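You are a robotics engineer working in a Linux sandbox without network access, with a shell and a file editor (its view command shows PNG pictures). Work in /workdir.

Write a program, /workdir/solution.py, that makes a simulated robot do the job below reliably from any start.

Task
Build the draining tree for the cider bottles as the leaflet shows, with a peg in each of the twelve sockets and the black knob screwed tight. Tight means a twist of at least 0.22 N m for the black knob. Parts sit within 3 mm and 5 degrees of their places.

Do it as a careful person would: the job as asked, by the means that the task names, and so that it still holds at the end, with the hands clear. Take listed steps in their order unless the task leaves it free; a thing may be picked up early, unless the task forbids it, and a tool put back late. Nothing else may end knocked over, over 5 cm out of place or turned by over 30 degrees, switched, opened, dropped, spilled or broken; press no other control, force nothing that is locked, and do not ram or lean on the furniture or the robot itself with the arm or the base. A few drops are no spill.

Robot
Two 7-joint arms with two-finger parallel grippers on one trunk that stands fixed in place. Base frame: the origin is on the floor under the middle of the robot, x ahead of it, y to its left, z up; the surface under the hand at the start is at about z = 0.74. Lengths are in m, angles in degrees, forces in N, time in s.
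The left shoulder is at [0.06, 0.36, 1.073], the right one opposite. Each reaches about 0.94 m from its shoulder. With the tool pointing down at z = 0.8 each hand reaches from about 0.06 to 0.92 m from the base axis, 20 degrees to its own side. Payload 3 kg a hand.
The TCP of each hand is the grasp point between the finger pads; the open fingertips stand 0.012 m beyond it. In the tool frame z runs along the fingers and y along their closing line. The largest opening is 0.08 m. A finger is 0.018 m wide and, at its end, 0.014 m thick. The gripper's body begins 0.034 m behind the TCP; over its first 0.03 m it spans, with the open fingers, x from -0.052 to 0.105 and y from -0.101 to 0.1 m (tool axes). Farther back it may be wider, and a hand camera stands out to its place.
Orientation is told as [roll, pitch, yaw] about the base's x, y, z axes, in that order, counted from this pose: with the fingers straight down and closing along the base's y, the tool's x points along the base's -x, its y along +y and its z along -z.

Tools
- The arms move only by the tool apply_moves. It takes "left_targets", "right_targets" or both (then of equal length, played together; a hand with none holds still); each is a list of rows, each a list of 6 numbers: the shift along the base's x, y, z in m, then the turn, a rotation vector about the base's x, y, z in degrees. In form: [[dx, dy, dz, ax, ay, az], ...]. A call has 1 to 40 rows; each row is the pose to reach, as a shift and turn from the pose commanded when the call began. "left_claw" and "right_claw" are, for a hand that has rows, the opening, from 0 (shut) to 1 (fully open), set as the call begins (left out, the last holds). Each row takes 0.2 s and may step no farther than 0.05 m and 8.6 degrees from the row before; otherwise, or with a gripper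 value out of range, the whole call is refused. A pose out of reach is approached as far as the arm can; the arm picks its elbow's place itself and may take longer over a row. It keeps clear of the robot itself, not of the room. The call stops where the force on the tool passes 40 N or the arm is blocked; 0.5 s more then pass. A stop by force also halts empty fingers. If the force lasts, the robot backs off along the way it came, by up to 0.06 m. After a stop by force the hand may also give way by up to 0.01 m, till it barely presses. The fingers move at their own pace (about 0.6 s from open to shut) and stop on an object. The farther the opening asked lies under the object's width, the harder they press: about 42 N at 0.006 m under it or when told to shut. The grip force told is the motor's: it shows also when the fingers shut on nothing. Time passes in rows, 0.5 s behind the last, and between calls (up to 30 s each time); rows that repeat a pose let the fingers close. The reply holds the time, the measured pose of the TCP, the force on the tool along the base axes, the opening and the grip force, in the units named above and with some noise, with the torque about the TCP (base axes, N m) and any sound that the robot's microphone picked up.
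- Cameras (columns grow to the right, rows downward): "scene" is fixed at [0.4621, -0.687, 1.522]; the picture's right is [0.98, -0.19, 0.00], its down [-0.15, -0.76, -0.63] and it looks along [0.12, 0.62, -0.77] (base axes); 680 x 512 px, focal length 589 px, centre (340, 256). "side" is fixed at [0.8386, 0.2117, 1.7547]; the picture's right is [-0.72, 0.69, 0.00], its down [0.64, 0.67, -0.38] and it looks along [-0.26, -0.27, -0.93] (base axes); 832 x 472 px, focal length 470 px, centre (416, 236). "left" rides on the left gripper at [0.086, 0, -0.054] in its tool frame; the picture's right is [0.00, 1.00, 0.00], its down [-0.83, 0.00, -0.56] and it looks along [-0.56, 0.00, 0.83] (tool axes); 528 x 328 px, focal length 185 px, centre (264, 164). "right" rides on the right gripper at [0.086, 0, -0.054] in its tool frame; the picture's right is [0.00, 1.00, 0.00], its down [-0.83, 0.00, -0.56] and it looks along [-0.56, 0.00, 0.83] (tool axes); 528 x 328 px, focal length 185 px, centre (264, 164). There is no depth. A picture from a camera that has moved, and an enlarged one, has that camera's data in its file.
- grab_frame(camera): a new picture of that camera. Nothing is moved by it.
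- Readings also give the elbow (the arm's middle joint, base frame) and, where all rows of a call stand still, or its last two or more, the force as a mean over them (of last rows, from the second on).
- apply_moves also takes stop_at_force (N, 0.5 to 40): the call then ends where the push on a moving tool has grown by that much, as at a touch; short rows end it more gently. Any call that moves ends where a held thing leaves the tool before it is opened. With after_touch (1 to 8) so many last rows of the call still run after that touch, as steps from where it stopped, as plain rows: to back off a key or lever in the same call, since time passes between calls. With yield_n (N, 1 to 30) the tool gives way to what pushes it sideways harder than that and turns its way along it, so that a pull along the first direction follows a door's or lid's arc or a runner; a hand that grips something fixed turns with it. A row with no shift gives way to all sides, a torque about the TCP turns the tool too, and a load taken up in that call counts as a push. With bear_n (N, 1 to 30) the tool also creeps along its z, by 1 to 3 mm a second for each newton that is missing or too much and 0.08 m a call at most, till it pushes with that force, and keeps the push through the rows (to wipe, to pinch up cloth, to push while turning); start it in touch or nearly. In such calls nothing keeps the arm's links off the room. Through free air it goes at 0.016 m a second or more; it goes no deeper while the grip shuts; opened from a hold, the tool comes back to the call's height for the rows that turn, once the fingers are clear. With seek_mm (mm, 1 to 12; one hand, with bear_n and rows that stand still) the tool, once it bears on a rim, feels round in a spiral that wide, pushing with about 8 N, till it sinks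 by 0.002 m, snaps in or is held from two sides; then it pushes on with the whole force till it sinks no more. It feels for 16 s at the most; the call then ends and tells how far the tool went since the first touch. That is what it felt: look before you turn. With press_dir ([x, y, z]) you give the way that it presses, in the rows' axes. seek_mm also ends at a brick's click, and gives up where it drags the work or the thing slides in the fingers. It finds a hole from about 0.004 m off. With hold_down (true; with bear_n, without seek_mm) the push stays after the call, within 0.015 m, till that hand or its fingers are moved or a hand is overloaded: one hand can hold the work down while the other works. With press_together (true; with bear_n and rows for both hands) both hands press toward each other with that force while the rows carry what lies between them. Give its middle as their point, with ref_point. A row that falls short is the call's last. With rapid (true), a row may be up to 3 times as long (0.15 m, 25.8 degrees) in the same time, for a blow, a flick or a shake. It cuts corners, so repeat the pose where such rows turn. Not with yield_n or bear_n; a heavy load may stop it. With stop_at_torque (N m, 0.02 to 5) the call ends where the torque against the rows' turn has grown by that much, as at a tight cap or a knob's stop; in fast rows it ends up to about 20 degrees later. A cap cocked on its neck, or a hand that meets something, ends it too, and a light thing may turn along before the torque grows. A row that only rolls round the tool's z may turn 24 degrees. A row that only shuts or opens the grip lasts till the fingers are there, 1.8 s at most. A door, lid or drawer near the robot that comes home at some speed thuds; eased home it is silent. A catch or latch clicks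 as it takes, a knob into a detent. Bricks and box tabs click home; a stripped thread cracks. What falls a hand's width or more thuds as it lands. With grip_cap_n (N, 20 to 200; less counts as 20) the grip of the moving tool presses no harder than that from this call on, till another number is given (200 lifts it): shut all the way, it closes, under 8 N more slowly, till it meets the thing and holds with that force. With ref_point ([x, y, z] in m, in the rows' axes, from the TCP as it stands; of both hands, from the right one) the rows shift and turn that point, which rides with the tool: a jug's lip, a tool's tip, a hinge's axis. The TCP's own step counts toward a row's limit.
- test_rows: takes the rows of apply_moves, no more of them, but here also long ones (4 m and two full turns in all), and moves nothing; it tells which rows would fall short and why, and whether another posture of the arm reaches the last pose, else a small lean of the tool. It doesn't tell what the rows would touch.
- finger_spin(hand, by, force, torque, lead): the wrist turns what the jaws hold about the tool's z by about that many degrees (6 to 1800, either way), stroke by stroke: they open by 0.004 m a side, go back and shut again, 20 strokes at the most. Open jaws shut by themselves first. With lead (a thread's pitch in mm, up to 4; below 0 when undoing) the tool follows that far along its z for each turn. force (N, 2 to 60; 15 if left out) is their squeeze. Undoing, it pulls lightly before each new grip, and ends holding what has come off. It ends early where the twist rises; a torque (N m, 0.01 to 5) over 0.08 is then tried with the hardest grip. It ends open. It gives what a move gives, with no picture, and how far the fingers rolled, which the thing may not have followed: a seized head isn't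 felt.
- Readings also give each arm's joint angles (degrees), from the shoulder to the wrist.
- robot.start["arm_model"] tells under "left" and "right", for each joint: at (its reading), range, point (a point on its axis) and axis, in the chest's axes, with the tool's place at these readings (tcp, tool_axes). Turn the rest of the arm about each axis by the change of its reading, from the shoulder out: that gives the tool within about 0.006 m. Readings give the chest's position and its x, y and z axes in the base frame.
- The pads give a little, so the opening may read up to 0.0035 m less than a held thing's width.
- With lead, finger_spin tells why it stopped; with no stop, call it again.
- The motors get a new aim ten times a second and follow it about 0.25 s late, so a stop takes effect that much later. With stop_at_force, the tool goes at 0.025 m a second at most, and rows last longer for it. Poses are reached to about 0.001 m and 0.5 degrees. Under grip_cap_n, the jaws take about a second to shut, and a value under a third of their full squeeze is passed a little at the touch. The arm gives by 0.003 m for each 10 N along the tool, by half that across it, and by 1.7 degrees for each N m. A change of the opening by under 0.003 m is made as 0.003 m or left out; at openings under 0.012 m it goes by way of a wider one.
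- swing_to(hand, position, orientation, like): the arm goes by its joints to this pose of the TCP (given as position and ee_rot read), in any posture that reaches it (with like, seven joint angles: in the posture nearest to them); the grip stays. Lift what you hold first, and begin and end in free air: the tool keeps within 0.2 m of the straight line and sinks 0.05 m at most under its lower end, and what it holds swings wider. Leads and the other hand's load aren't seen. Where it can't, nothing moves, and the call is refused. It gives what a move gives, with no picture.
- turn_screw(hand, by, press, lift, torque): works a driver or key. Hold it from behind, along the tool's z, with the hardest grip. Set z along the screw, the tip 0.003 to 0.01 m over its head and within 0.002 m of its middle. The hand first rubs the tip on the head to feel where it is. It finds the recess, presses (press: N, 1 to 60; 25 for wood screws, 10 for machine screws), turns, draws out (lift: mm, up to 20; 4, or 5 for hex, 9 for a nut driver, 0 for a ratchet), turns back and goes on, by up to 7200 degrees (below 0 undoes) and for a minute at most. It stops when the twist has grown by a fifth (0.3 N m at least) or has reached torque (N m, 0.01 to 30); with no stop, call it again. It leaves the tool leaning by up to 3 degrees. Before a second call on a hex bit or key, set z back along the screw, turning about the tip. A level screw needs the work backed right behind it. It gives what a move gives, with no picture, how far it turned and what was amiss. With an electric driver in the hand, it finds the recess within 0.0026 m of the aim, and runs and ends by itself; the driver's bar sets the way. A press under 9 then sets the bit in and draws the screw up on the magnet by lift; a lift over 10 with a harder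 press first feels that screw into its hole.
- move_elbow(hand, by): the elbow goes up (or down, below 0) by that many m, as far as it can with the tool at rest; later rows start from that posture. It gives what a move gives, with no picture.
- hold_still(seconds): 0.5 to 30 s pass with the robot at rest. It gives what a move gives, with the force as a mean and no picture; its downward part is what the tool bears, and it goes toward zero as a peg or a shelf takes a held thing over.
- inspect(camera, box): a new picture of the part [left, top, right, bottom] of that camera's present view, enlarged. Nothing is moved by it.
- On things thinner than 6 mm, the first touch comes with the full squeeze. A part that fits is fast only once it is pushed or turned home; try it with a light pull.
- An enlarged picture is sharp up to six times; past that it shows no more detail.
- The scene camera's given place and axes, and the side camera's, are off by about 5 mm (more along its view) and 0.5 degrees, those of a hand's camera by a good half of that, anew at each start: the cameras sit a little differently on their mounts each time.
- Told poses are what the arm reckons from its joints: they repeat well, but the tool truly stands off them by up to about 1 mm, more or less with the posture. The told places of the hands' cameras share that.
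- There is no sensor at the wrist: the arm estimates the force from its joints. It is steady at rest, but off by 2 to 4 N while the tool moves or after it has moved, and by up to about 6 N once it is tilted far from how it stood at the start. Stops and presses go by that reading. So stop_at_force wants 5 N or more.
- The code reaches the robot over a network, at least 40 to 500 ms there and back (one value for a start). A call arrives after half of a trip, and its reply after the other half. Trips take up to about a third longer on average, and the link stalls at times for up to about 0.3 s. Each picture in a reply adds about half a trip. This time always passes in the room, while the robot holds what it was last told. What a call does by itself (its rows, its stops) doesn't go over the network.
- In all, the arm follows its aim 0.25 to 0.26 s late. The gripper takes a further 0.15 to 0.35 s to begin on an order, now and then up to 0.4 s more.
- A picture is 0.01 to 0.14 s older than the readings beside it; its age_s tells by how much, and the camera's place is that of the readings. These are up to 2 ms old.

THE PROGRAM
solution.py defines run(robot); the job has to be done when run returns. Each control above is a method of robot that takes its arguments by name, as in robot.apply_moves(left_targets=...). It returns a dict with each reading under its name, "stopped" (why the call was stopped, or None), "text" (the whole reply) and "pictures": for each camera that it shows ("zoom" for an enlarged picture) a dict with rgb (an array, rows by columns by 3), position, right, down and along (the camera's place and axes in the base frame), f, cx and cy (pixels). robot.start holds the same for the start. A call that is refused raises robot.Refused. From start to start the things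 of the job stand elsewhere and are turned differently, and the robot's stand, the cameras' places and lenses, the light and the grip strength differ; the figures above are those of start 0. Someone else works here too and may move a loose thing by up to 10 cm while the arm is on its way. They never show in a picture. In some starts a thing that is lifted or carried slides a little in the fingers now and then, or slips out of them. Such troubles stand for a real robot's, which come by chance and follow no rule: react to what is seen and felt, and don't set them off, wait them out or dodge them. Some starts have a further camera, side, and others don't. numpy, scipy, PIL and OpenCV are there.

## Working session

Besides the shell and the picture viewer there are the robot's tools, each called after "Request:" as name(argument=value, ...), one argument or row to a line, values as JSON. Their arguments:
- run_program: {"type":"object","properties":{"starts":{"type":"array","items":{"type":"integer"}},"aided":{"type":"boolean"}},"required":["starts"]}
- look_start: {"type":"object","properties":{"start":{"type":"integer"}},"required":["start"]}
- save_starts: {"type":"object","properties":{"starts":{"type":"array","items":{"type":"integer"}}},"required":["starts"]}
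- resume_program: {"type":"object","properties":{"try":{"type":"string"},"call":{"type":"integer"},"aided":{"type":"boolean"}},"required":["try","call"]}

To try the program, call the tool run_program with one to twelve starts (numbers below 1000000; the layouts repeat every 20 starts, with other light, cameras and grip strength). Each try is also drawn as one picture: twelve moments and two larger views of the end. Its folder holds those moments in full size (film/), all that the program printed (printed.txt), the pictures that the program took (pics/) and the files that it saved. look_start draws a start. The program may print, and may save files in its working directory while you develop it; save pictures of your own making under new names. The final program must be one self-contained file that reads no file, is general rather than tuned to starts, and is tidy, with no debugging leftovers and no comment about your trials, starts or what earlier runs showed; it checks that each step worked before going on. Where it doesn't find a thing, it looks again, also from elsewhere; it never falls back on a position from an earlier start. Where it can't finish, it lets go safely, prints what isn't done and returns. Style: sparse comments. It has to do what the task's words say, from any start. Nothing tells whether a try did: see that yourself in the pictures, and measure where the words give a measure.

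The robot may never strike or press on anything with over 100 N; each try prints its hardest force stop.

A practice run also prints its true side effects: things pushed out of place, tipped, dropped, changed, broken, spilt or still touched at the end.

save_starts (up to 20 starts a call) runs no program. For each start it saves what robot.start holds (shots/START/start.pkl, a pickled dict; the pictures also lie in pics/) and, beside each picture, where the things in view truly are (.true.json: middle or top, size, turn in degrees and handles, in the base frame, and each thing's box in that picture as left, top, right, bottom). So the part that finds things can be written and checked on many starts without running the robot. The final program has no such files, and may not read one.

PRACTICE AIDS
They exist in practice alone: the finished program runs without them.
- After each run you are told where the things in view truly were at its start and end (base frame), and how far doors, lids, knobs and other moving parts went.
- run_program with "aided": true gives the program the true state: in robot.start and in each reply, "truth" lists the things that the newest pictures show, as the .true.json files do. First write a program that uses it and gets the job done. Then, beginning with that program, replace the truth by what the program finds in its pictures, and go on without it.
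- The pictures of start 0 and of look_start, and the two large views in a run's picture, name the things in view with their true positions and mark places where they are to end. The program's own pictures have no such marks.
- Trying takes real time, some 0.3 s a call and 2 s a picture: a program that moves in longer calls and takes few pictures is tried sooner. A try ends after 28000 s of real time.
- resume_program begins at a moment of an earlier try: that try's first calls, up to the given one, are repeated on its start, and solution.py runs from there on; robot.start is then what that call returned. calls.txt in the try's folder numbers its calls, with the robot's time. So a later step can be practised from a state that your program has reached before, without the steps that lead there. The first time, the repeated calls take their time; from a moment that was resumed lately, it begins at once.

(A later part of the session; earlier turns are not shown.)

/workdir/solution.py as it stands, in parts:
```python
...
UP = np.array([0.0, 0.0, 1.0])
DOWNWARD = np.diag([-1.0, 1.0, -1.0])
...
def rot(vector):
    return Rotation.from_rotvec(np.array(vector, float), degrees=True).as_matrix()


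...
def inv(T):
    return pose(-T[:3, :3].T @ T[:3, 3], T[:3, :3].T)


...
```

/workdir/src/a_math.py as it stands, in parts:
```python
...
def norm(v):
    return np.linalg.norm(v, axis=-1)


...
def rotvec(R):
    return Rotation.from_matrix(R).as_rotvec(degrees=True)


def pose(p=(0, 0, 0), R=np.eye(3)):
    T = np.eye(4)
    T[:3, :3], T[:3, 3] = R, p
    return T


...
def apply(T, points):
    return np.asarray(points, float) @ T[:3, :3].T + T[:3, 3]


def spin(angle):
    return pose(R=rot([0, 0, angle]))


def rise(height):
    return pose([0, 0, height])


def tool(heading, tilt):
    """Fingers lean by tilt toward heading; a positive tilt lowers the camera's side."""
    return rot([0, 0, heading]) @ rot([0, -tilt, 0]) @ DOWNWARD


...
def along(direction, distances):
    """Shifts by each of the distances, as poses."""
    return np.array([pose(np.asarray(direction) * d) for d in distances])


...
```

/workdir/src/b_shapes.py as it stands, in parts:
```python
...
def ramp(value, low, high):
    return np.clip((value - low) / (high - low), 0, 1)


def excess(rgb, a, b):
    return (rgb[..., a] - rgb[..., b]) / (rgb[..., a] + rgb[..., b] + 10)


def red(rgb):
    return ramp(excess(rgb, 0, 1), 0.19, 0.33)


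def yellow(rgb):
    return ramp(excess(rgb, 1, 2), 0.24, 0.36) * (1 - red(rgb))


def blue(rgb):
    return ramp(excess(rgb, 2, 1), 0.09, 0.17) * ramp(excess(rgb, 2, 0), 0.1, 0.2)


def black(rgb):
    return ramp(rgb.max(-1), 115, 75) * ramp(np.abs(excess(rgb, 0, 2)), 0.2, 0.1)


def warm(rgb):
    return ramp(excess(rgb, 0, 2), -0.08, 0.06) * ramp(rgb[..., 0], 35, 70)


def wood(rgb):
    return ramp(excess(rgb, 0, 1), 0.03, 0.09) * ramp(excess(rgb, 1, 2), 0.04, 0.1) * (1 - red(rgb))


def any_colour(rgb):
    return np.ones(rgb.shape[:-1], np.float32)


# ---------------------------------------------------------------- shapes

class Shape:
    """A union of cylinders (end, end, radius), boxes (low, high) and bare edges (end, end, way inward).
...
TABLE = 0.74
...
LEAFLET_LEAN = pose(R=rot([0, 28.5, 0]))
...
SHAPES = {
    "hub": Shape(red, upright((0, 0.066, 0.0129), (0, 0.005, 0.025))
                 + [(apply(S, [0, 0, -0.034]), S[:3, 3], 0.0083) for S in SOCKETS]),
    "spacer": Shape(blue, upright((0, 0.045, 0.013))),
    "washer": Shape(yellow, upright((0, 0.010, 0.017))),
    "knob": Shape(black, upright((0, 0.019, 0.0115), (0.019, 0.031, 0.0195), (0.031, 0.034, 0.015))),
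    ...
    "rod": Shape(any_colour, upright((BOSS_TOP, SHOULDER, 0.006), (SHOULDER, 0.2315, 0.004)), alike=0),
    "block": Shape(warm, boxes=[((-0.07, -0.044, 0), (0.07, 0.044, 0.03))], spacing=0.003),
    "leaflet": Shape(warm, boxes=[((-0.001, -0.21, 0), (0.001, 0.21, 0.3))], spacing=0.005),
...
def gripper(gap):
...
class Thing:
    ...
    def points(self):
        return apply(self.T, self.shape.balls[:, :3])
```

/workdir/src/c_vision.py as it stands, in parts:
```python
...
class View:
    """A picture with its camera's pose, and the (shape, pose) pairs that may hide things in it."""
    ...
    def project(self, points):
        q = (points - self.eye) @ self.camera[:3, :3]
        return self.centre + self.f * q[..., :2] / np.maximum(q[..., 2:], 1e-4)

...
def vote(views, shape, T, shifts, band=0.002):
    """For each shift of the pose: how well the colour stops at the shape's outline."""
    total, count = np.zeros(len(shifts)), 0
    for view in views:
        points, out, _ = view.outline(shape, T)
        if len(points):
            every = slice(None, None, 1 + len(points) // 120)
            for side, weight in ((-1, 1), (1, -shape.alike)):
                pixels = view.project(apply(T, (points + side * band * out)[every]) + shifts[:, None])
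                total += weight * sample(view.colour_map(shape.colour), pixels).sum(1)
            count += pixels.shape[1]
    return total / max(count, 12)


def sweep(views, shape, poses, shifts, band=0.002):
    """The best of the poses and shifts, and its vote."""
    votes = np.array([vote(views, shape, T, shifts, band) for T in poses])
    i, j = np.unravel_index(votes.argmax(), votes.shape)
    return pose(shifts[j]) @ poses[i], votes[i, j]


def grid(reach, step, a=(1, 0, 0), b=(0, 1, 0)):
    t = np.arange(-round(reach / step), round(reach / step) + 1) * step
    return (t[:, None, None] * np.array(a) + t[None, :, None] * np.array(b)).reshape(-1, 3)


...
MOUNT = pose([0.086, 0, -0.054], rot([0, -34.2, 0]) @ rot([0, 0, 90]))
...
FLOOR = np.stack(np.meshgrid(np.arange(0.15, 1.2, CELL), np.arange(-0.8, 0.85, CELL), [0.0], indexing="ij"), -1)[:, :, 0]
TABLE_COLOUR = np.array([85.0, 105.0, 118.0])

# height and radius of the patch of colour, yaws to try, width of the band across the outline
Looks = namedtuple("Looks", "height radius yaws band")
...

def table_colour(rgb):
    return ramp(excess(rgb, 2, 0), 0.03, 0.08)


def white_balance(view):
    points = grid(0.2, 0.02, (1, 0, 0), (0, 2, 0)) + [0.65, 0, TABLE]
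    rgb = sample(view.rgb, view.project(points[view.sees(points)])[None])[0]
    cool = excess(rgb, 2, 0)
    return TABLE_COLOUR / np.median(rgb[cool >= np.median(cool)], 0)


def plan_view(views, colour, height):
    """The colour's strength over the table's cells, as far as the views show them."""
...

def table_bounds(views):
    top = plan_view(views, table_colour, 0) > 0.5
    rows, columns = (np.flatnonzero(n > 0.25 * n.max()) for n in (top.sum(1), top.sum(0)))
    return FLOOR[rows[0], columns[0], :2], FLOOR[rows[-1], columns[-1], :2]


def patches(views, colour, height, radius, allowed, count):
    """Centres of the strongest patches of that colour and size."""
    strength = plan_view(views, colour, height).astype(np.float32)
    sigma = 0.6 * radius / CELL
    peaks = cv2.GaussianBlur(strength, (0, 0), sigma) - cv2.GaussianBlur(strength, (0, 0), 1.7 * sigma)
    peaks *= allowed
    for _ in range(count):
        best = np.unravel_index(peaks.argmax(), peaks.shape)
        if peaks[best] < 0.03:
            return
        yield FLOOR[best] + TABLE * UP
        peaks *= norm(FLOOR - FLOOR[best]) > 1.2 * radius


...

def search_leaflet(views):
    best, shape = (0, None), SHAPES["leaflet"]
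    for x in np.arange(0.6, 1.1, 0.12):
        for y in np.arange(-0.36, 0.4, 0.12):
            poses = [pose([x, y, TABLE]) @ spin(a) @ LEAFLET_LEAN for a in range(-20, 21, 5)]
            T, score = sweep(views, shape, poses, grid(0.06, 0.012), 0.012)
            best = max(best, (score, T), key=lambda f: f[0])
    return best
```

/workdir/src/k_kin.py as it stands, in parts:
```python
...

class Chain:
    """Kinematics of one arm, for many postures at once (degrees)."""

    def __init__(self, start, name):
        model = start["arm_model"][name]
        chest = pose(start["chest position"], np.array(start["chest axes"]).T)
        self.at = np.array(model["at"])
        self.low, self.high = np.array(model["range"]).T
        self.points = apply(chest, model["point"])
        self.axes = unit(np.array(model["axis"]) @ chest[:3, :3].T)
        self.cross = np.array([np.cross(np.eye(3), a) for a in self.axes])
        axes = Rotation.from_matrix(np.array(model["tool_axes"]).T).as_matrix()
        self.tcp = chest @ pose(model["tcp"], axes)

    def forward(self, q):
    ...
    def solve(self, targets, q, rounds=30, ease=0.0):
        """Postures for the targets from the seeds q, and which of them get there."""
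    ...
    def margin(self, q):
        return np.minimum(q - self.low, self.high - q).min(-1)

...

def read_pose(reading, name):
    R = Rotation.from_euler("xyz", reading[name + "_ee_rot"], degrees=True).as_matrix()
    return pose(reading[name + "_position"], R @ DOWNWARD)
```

```bash
cd /workdir; python3 - <<'E'
s=open('src/b_shapes.py').read()
a=s.index("def red(rgb)"); b=s.index("def any_colour")
s=s[:a]+'''def red(rgb):
    return ramp(excess(rgb, 0, 1), 0.16, 0.3)


def yellow(rgb):
    return ramp(excess(rgb, 1, 2) - 1.3 * np.abs(excess(rgb, 0, 1)), 0.06, 0.14)


def blue(rgb):
    return ramp(excess(rgb, 2, 1), 0.075, 0.13)


def black(rgb):
    return ramp(rgb.max(-1), 125, 80) * ramp(np.abs(excess(rgb, 0, 2)), 0.14, 0.07)


def warm(rgb):
    return ramp(excess(rgb, 0, 2), -0.08, 0.02) * ramp(rgb[..., 0], 35, 70)


def wood(rgb):
    return ramp(excess(rgb, 0, 2), 0.07, 0.15) * (1 - red(rgb))


def table_colour(rgb):
    return ramp(excess(rgb, 2, 0), 0.03, 0.08)


'''+s[b:]
s=s.replace('"block": Shape(warm,','"block": Shape(wood,')
open('src/b_shapes.py','w').write(s)
s=open('src/c_vision.py').read()
a=s.index("def table_colour"); b=s.index("def white_balance")
s=s[:a]+s[b:]
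a=s.index("def table_bounds"); b=s.index("def patches")
s=s[:a]+'''def table_bounds(views):
    top = plan_view(views, table_colour, 0) > 0.5
    rows, columns = (np.flatnonzero(n > 0.08 * n.max()) for n in (top.sum(1), top.sum(0)))
    low, high = FLOOR[rows[0], columns[0], :2], FLOOR[rows[-1], columns[-1], :2]
    return low, np.maximum(high, low + TABLE_SIZE)


'''+s[b:]
s=s.replace("TABLE_COLOUR = np.array([85.0, 105.0, 118.0])\n","TABLE_COLOUR = np.array([85.0, 105.0, 118.0])\nTABLE_SIZE = np.array([0.7, 1.25])\n")
a=s.index("def search_leaflet")
s=s[:a]+'''def search_leaflet(views, far_edge):
    found, shape = [], SHAPES["leaflet"]
    for x in far_edge - np.array([0.18, 0.3, 0.42]):
        for y in np.arange(-0.36, 0.4, 0.12):
            poses = [pose([x, y, TABLE]) @ spin(a) @ LEAFLET_LEAN for a in range(-20, 21, 5)]
            found.append(sweep(views, shape, poses, grid(0.06, 0.012), 0.012))
    T = max(found, key=lambda f: f[1])[0]
    return sweep(views, shape, [T @ inv(LEAFLET_LEAN) @ spin(a) @ LEAFLET_LEAN for a in range(-4, 5)],
                 grid(0.024, 0.004), 0.004)
'''
s=s.replace("    return total / max(count, 12)","    return total / (count + 10)")
open('src/c_vision.py','w').write(s)
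s=open('src/k_kin.py').read()
s=s.replace('''        self.low, self.high = np.array(model["range"]).T
''','''        self.low, self.high = np.array(model["range"]).T
        self.low[3] = STRAIGHT_ELBOW
''').replace("class Chain:","STRAIGHT_ELBOW = 26\n\n\nclass Chain:")
s=s.replace('''def read_pose(reading, name):''','''def link_balls(joints):
    """Centres of balls of LINK_RADIUS along the arm, from the elbow to the last joint."""
    t = np.linspace(0, 1, 7)[:, None]
    forearm = joints[:, None, 3] * (1 - t) + joints[:, None, 5] * t
    return np.concatenate([forearm, joints[:, None, 6] * 0.5 + joints[:, None, 5] * 0.5], 1)


def read_pose(reading, name):''').replace("STRAIGHT_ELBOW = 26\n","STRAIGHT_ELBOW = 26\nLINK_RADIUS = 0.075\n")
open('src/k_kin.py','w').write(s)
E
cat > src/l_plan.py <<'E'


# ---------------------------------------------------------------- planning

CAMERA_BOX = (pose([0.092, 0, -0.064], MOUNT[:3, :3]), np.full(3, 0.0125))
CORNERS = np.array(list(np.ndindex(2, 2, 2))) * 2 - 1
FAR = 0.03
SAFE_HEIGHT = 1.14


class Room:
    """The obstacles for one arm."""

    def __init__(self, things, far_edge, extra=np.zeros((0, 4))):
        balls = [np.column_stack([t.points, t.shape.balls[:, 3] + 0.008 * (t.kind == "leaflet")]) for t in things]
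        self.balls = np.vstack(balls + [extra])
        self.tree, self.far_edge = cKDTree(self.balls[:, :3]), far_edge

    def around(self, centres, radius):
        """Free space round balls with these centres, least over the last but one axis."""
        distance, nearest = self.tree.query(centres, distance_upper_bound=np.max(radius) + FAR + 0.1)
        free = distance - np.append(self.balls[:, 3], 0)[nearest]
        free = np.minimum(free, np.minimum(centres[..., 2] - TABLE, self.far_edge + 0.04 - centres[..., 0]))
        return np.minimum((free - radius).min(-1), FAR)

    def tool_space(self, poses, gap):
        """Free space round the gripper at each pose: for the fingers, and for the rest."""
        boxes = [(pose((a + b) / 2), (b - a) / 2) for a, b in gripper(gap).boxes] + [CAMERA_BOX]
        near = self.balls[cKDTree(poses[:, :3, 3]).query(self.balls[:, :3])[0] < 0.4]
        local = (near[:, :3] - poses[:, None, :3, 3]) @ poses[:, :3, :3]
        slack = near[:, 3] + FAR
        which, ball = np.nonzero((np.abs(local[..., 0] - 0.027) < 0.083 + slack)
                                 & (np.abs(local[..., 1]) < 0.102 + slack) & (local[..., 2] < 0.012 + slack))
        local, free = local[which, ball], np.full((len(boxes), len(poses)), FAR)
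        for row, (B, half) in zip(free, boxes):
            beyond = np.abs(apply(inv(B), local)) - half
            np.minimum.at(row, which, norm(np.maximum(beyond, 0)) - near[ball, 3])
            corners = apply(B, CORNERS * half) @ poses[:, :3, :3].swapaxes(1, 2) + poses[:, None, :3, 3]
            row[:] = np.minimum(row, np.minimum(corners[..., 2] - TABLE, self.far_edge + 0.04 - corners[..., 0]).min(1))
        return free[:6].min(0), free[6:].min(0)

    def space(self, chain, postures, gap, load=None):
        """Free space round the arm, the gripper and its load (balls in the tool frame)."""
        poses, joints, _ = chain.forward(postures)
        free = np.minimum(np.minimum(*self.tool_space(poses, gap)), self.around(link_balls(joints), LINK_RADIUS))
        if load is not None:
            centres = load[:, :3] @ poses[:, :3, :3].swapaxes(1, 2) + poses[:, None, :3, 3]
            free = np.minimum(free, self.around(centres, load[:, 3]))
        return free


def rate_strokes(chain, now, room, strokes, gap):
    """Cost of each straight stroke (a row of tool poses), and the posture in which to begin it."""
    count, steps = strokes.shape[:2]
    fingers, body = (f.reshape(count, steps).min(1) for f in room.tool_space(strokes.reshape(-1, 4, 4), gap))
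    cost = 150 * np.maximum(0.015 - body, 0) + 300 * np.maximum(0.005 - fingers, 0)
    free = np.flatnonzero((fingers > 0.001) & (body > 0.0025))
    result, postures = np.full(count, np.inf), np.zeros((count, 7))
    if len(free) == 0:
        return result, postures
    seeds = np.array([[0, 15, 0, 100, 0, 70, wrist] for wrist in (-150, -45, 60)], float)
    index = np.repeat(free, len(seeds))
    first, reached = chain.solve(strokes[index, 0], np.tile(seeds, (len(free), 1)), 24, ease=0.3)
    q, strain = first, np.zeros(len(index))
    for k in range(steps):
        previous = q
        q, ok = chain.solve(strokes[index, k], q, 4)
        links = room.around(link_balls(chain.forward(q)[1]), LINK_RADIUS)
        reached &= ok & (links > 0.01) & (chain.margin(q) > 5) & (np.abs(q - previous).max(1) < 30)
        strain = np.maximum(strain, np.maximum(22 - chain.margin(q), 0) ** 2 / 100 + 50 * (FAR - links))
    total = cost[index] + strain + np.abs(first - now).max(1) / 250 + np.abs(first[:, 2]) / 80
    total = np.where(reached, total, np.inf).reshape(len(free), -1)
    result[free] = total.min(1)
    postures[free] = first.reshape(len(free), -1, 7)[np.arange(len(free)), total.argmin(1)]
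    return result, postures


def ladder(chain, q):
    """Postures that raise the tool from q to the safe height, as far as the arm reaches."""
    T, rungs = chain.forward(q[None])[0], [q]
    for height in np.arange(0.05, SAFE_HEIGHT + 0.1 - T[0, 2, 3], 0.05):
        rungs.append(chain.solve(rise(height) @ T, rungs[-1][None], 8)[0][0])
    return rungs


def joint_line(a, b):
    return np.linspace(a, b, int(np.abs(b - a).max() / 2) + 3)


def route(chain, room, start, goal, gap, load, rest):
    """Postures that lead to goal along straight lines of the joints, clear of all things."""
    def passable(a, b):
        key = (a.tobytes(), b.tobytes())
        if key not in known:
            free = room.space(chain, joint_line(a, b), gap, load)
            ends = [f for f, q in ((free[0], a), (free[-1], b)) if q is start or q is goal]
            known[key] = free.min() > min([0.022] + [0.9 * f - 0.001 for f in ends])
        return known[key]

    known, ups, downs = {}, ladder(chain, start), ladder(chain, goal)
    pairs = sorted(np.ndindex(len(ups), len(downs)), key=lambda ij: sum(ij) + 0.1 * max(ij))
    for between in ([], [rest]):
        for i, j in pairs:
            way = [start] + ups[i:i + 1] * (i > 0) + between + downs[j:j + 1] * (j > 0) + [goal]
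            if all(passable(a, b) for a, b in zip(way, way[1:])):
                return way[1:]
    return None


# width between the pads, height of the grasp point on the part, tilts of the tool to try
Grasp = namedtuple("Grasp", "width height tilts")
GRASPS = {
    "hub": Grasp(0.026, 0.056, (0, 15, -15, 30, 45, 55)),
    "spacer": Grasp(0.026, 0.039, (0, 15, -15, 30, -30, 45)),
    "washer": Grasp(0.034, 0.0, (0, 15, -15, 30)),
    "knob": Grasp(0.039, 0.022, (0, 15, -15, 30)),
    "peg": Grasp(0.010, 0.088, (0, 15, 30, -15, 45, -30, 60)),
}
CLEARANCE = 0.015
HOVER = 0.04
LEAD = 0.025


def grip_pose(kind, tilt):
    """The tool's pose in the frame of a standing part."""
    a = np.radians(tilt)
    dip = 0.012 * np.cos(a) + 0.009 * abs(np.sin(a))
    height = max(GRASPS[kind].height, dip + (0.0435 if kind == "hub" else 0.0015))
    back = 0.0045 if tilt > 50 and kind == "hub" else 0
    return pose([-back, 0, height], tool(0, tilt))


def pick_strokes(part, grip, turns):
    top = max(TABLE + 0.15 - apply(part.T, grip[:3, 3])[2], HOVER + 0.01)
    heights = along(UP, [top, (top + HOVER) / 2, HOVER, HOVER / 2, 0])
    return np.array([heights @ part.T @ spin(a) @ grip for a in turns])


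def place_strokes(seat, grip, turns, entry, last):
    """The part comes along the seat's axis from entry plus the lead down to last."""
    heights = along(UP, np.linspace(entry + LEAD, last, 4 + int((entry - last) / 0.04)))
    return np.array([seat @ spin(a) @ heights @ grip for a in turns])


def lowest_on_rod(rod, seat, grip, gap):
    """How near to its seat the part can be taken before the rod meets the gripper."""
    heights = np.arange(0.24, -0.001, -0.002)
    blocked = Room([rod], np.inf).tool_space(seat @ along(UP, heights) @ grip, gap)[1] < 0.003
    return heights[blocked.argmax() - 1] if blocked.any() else 0.0
E
cat > src/m_hand.py <<'E'


# ---------------------------------------------------------------- one hand

class Trouble(Exception):
    """A step went otherwise than planned."""


class Hand:
    def __init__(self, robot, name, reading):
        self.robot, self.name, self.reading = robot, name, reading
        self.chain = Chain(robot.start, name)
        self.side = 1 if name == "left" else -1
        self.lens = robot.start["pictures"][name]
        self.mount, self.gain = MOUNT, 1.0
        self.held, self.hold = None, None
        self.rest = self.posture_for(pose([0.4, 0.36 * self.side, 1.2], DOWNWARD))
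        self.parking = self.posture_for(pose([0.27, 0.62 * self.side, 1.16], tool(30 * self.side, 0)))

    @property
    def T(self):
        return read_pose(self.reading, self.name)

    @property
    def q(self):
        return np.array(self.reading[self.name + "_joint angles"], float)

    @property
    def gap(self):
        return self.reading[self.name + "_finger_gap"]

    def posture_for(self, T):
        q, reached = self.chain.solve(T[None], [[0, 15, 0, 100, 0, 70, 0]], 40, ease=0.3)
        return q[0] if reached[0] else None

    def call(self, control, **arguments):
        reply = getattr(self.robot, control)(**arguments)
        self.reading.update(reply)
        if self.held:
            self.held.T = self.T @ self.hold
        return reply

    def follow(self, poses, force=None):
        """Leads the tool through the poses. Tells whether it came to the end."""
        T = self.T
        rows = [[*(P[:3, 3] - T[:3, 3]).tolist(), *rotvec(P[:3, :3] @ T[:3, :3].T).tolist()] for P in poses]
        guard = {"stop_at_force": force} if force else {}
        return not self.call("apply_moves", **{self.name + "_targets": rows}, **guard)["stopped"]

    def move(self, goal, force=None, step=0.025):
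        return self.follow(straight(self.T, goal, step), force)

    def slide(self, goal, axis, force):
        """Steps onto the line through goal along axis, then goes down that line."""
        height = (self.T[:3, 3] - goal[:3, 3]) @ axis
        onto = pose(axis * height) @ goal
        return self.follow(straight(self.T, onto, 0.01) + straight(onto, goal, 0.012), force)

    def open(self, gap):
        self.call("apply_moves", **{self.name + "_targets": [[0] * 6], self.name + "_claw": min(gap / 0.08, 1)})

    def swing(self, goal):
        """Goes to a posture along the straight line of the joints."""
        line = joint_line(self.q, goal)
        poses = self.chain.forward(line)[0]
        p = poses[:, :3, 3]
        bulge = norm(p - np.linspace(p[0], p[-1], len(p))).max()
        if bulge > 0.14 or p[:, 2].min() < min(p[0, 2], p[-1, 2]) - 0.035:
            self.swing(line[len(line) // 2])
            return self.swing(goal)
        angles = Rotation.from_matrix(poses[-1, :3, :3] @ DOWNWARD).as_euler("xyz", degrees=True)
        try:
            done = not self.call("swing_to", hand=self.name, position=p[-1].tolist(),
                                 orientation=angles.tolist(), like=goal.tolist())["stopped"]
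        except self.robot.Refused:
            done = all(self.follow(poses[k:k + 40]) for k in range(1, len(poses), 40))
        if not done:
            raise Trouble("the arm was stopped on its way")

    def camera(self):
        return self.T @ self.mount

    def picture(self, points=None, margin=0.01):
        """The whole view, or the part of it round the points."""
        if points is None:
            return self.call("grab_frame", camera=self.name)["pictures"][self.name]
        view = View(self.lens, self.camera())
        pixels = view.project(points)
        border = view.f * margin / norm(points - view.eye).min()
        low, high = pixels.min(0) - border, pixels.max(0) + border
        half = np.minimum(max(((high - low) / view.size).max(), 1 / 6), 1) * view.size / 2
        centre = np.clip((low + high) / 2, half, view.size - half)
        box = np.round([*(centre - half), *(centre + half)]).astype(int).tolist()
        return self.call("inspect", camera=self.name, box=box)["pictures"]["zoom"]


def straight(a, b, step):
    shift, turn = b[:3, 3] - a[:3, 3], rotvec(b[:3, :3] @ a[:3, :3].T)
    n = int(max(norm(shift) / step, norm(turn) / 6)) + 1
    return [pose(a[:3, 3] + shift * k / n, rot(turn * k / n) @ a[:3, :3]) for k in range(1, n + 1)]
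E
```

```text
(no output)
```

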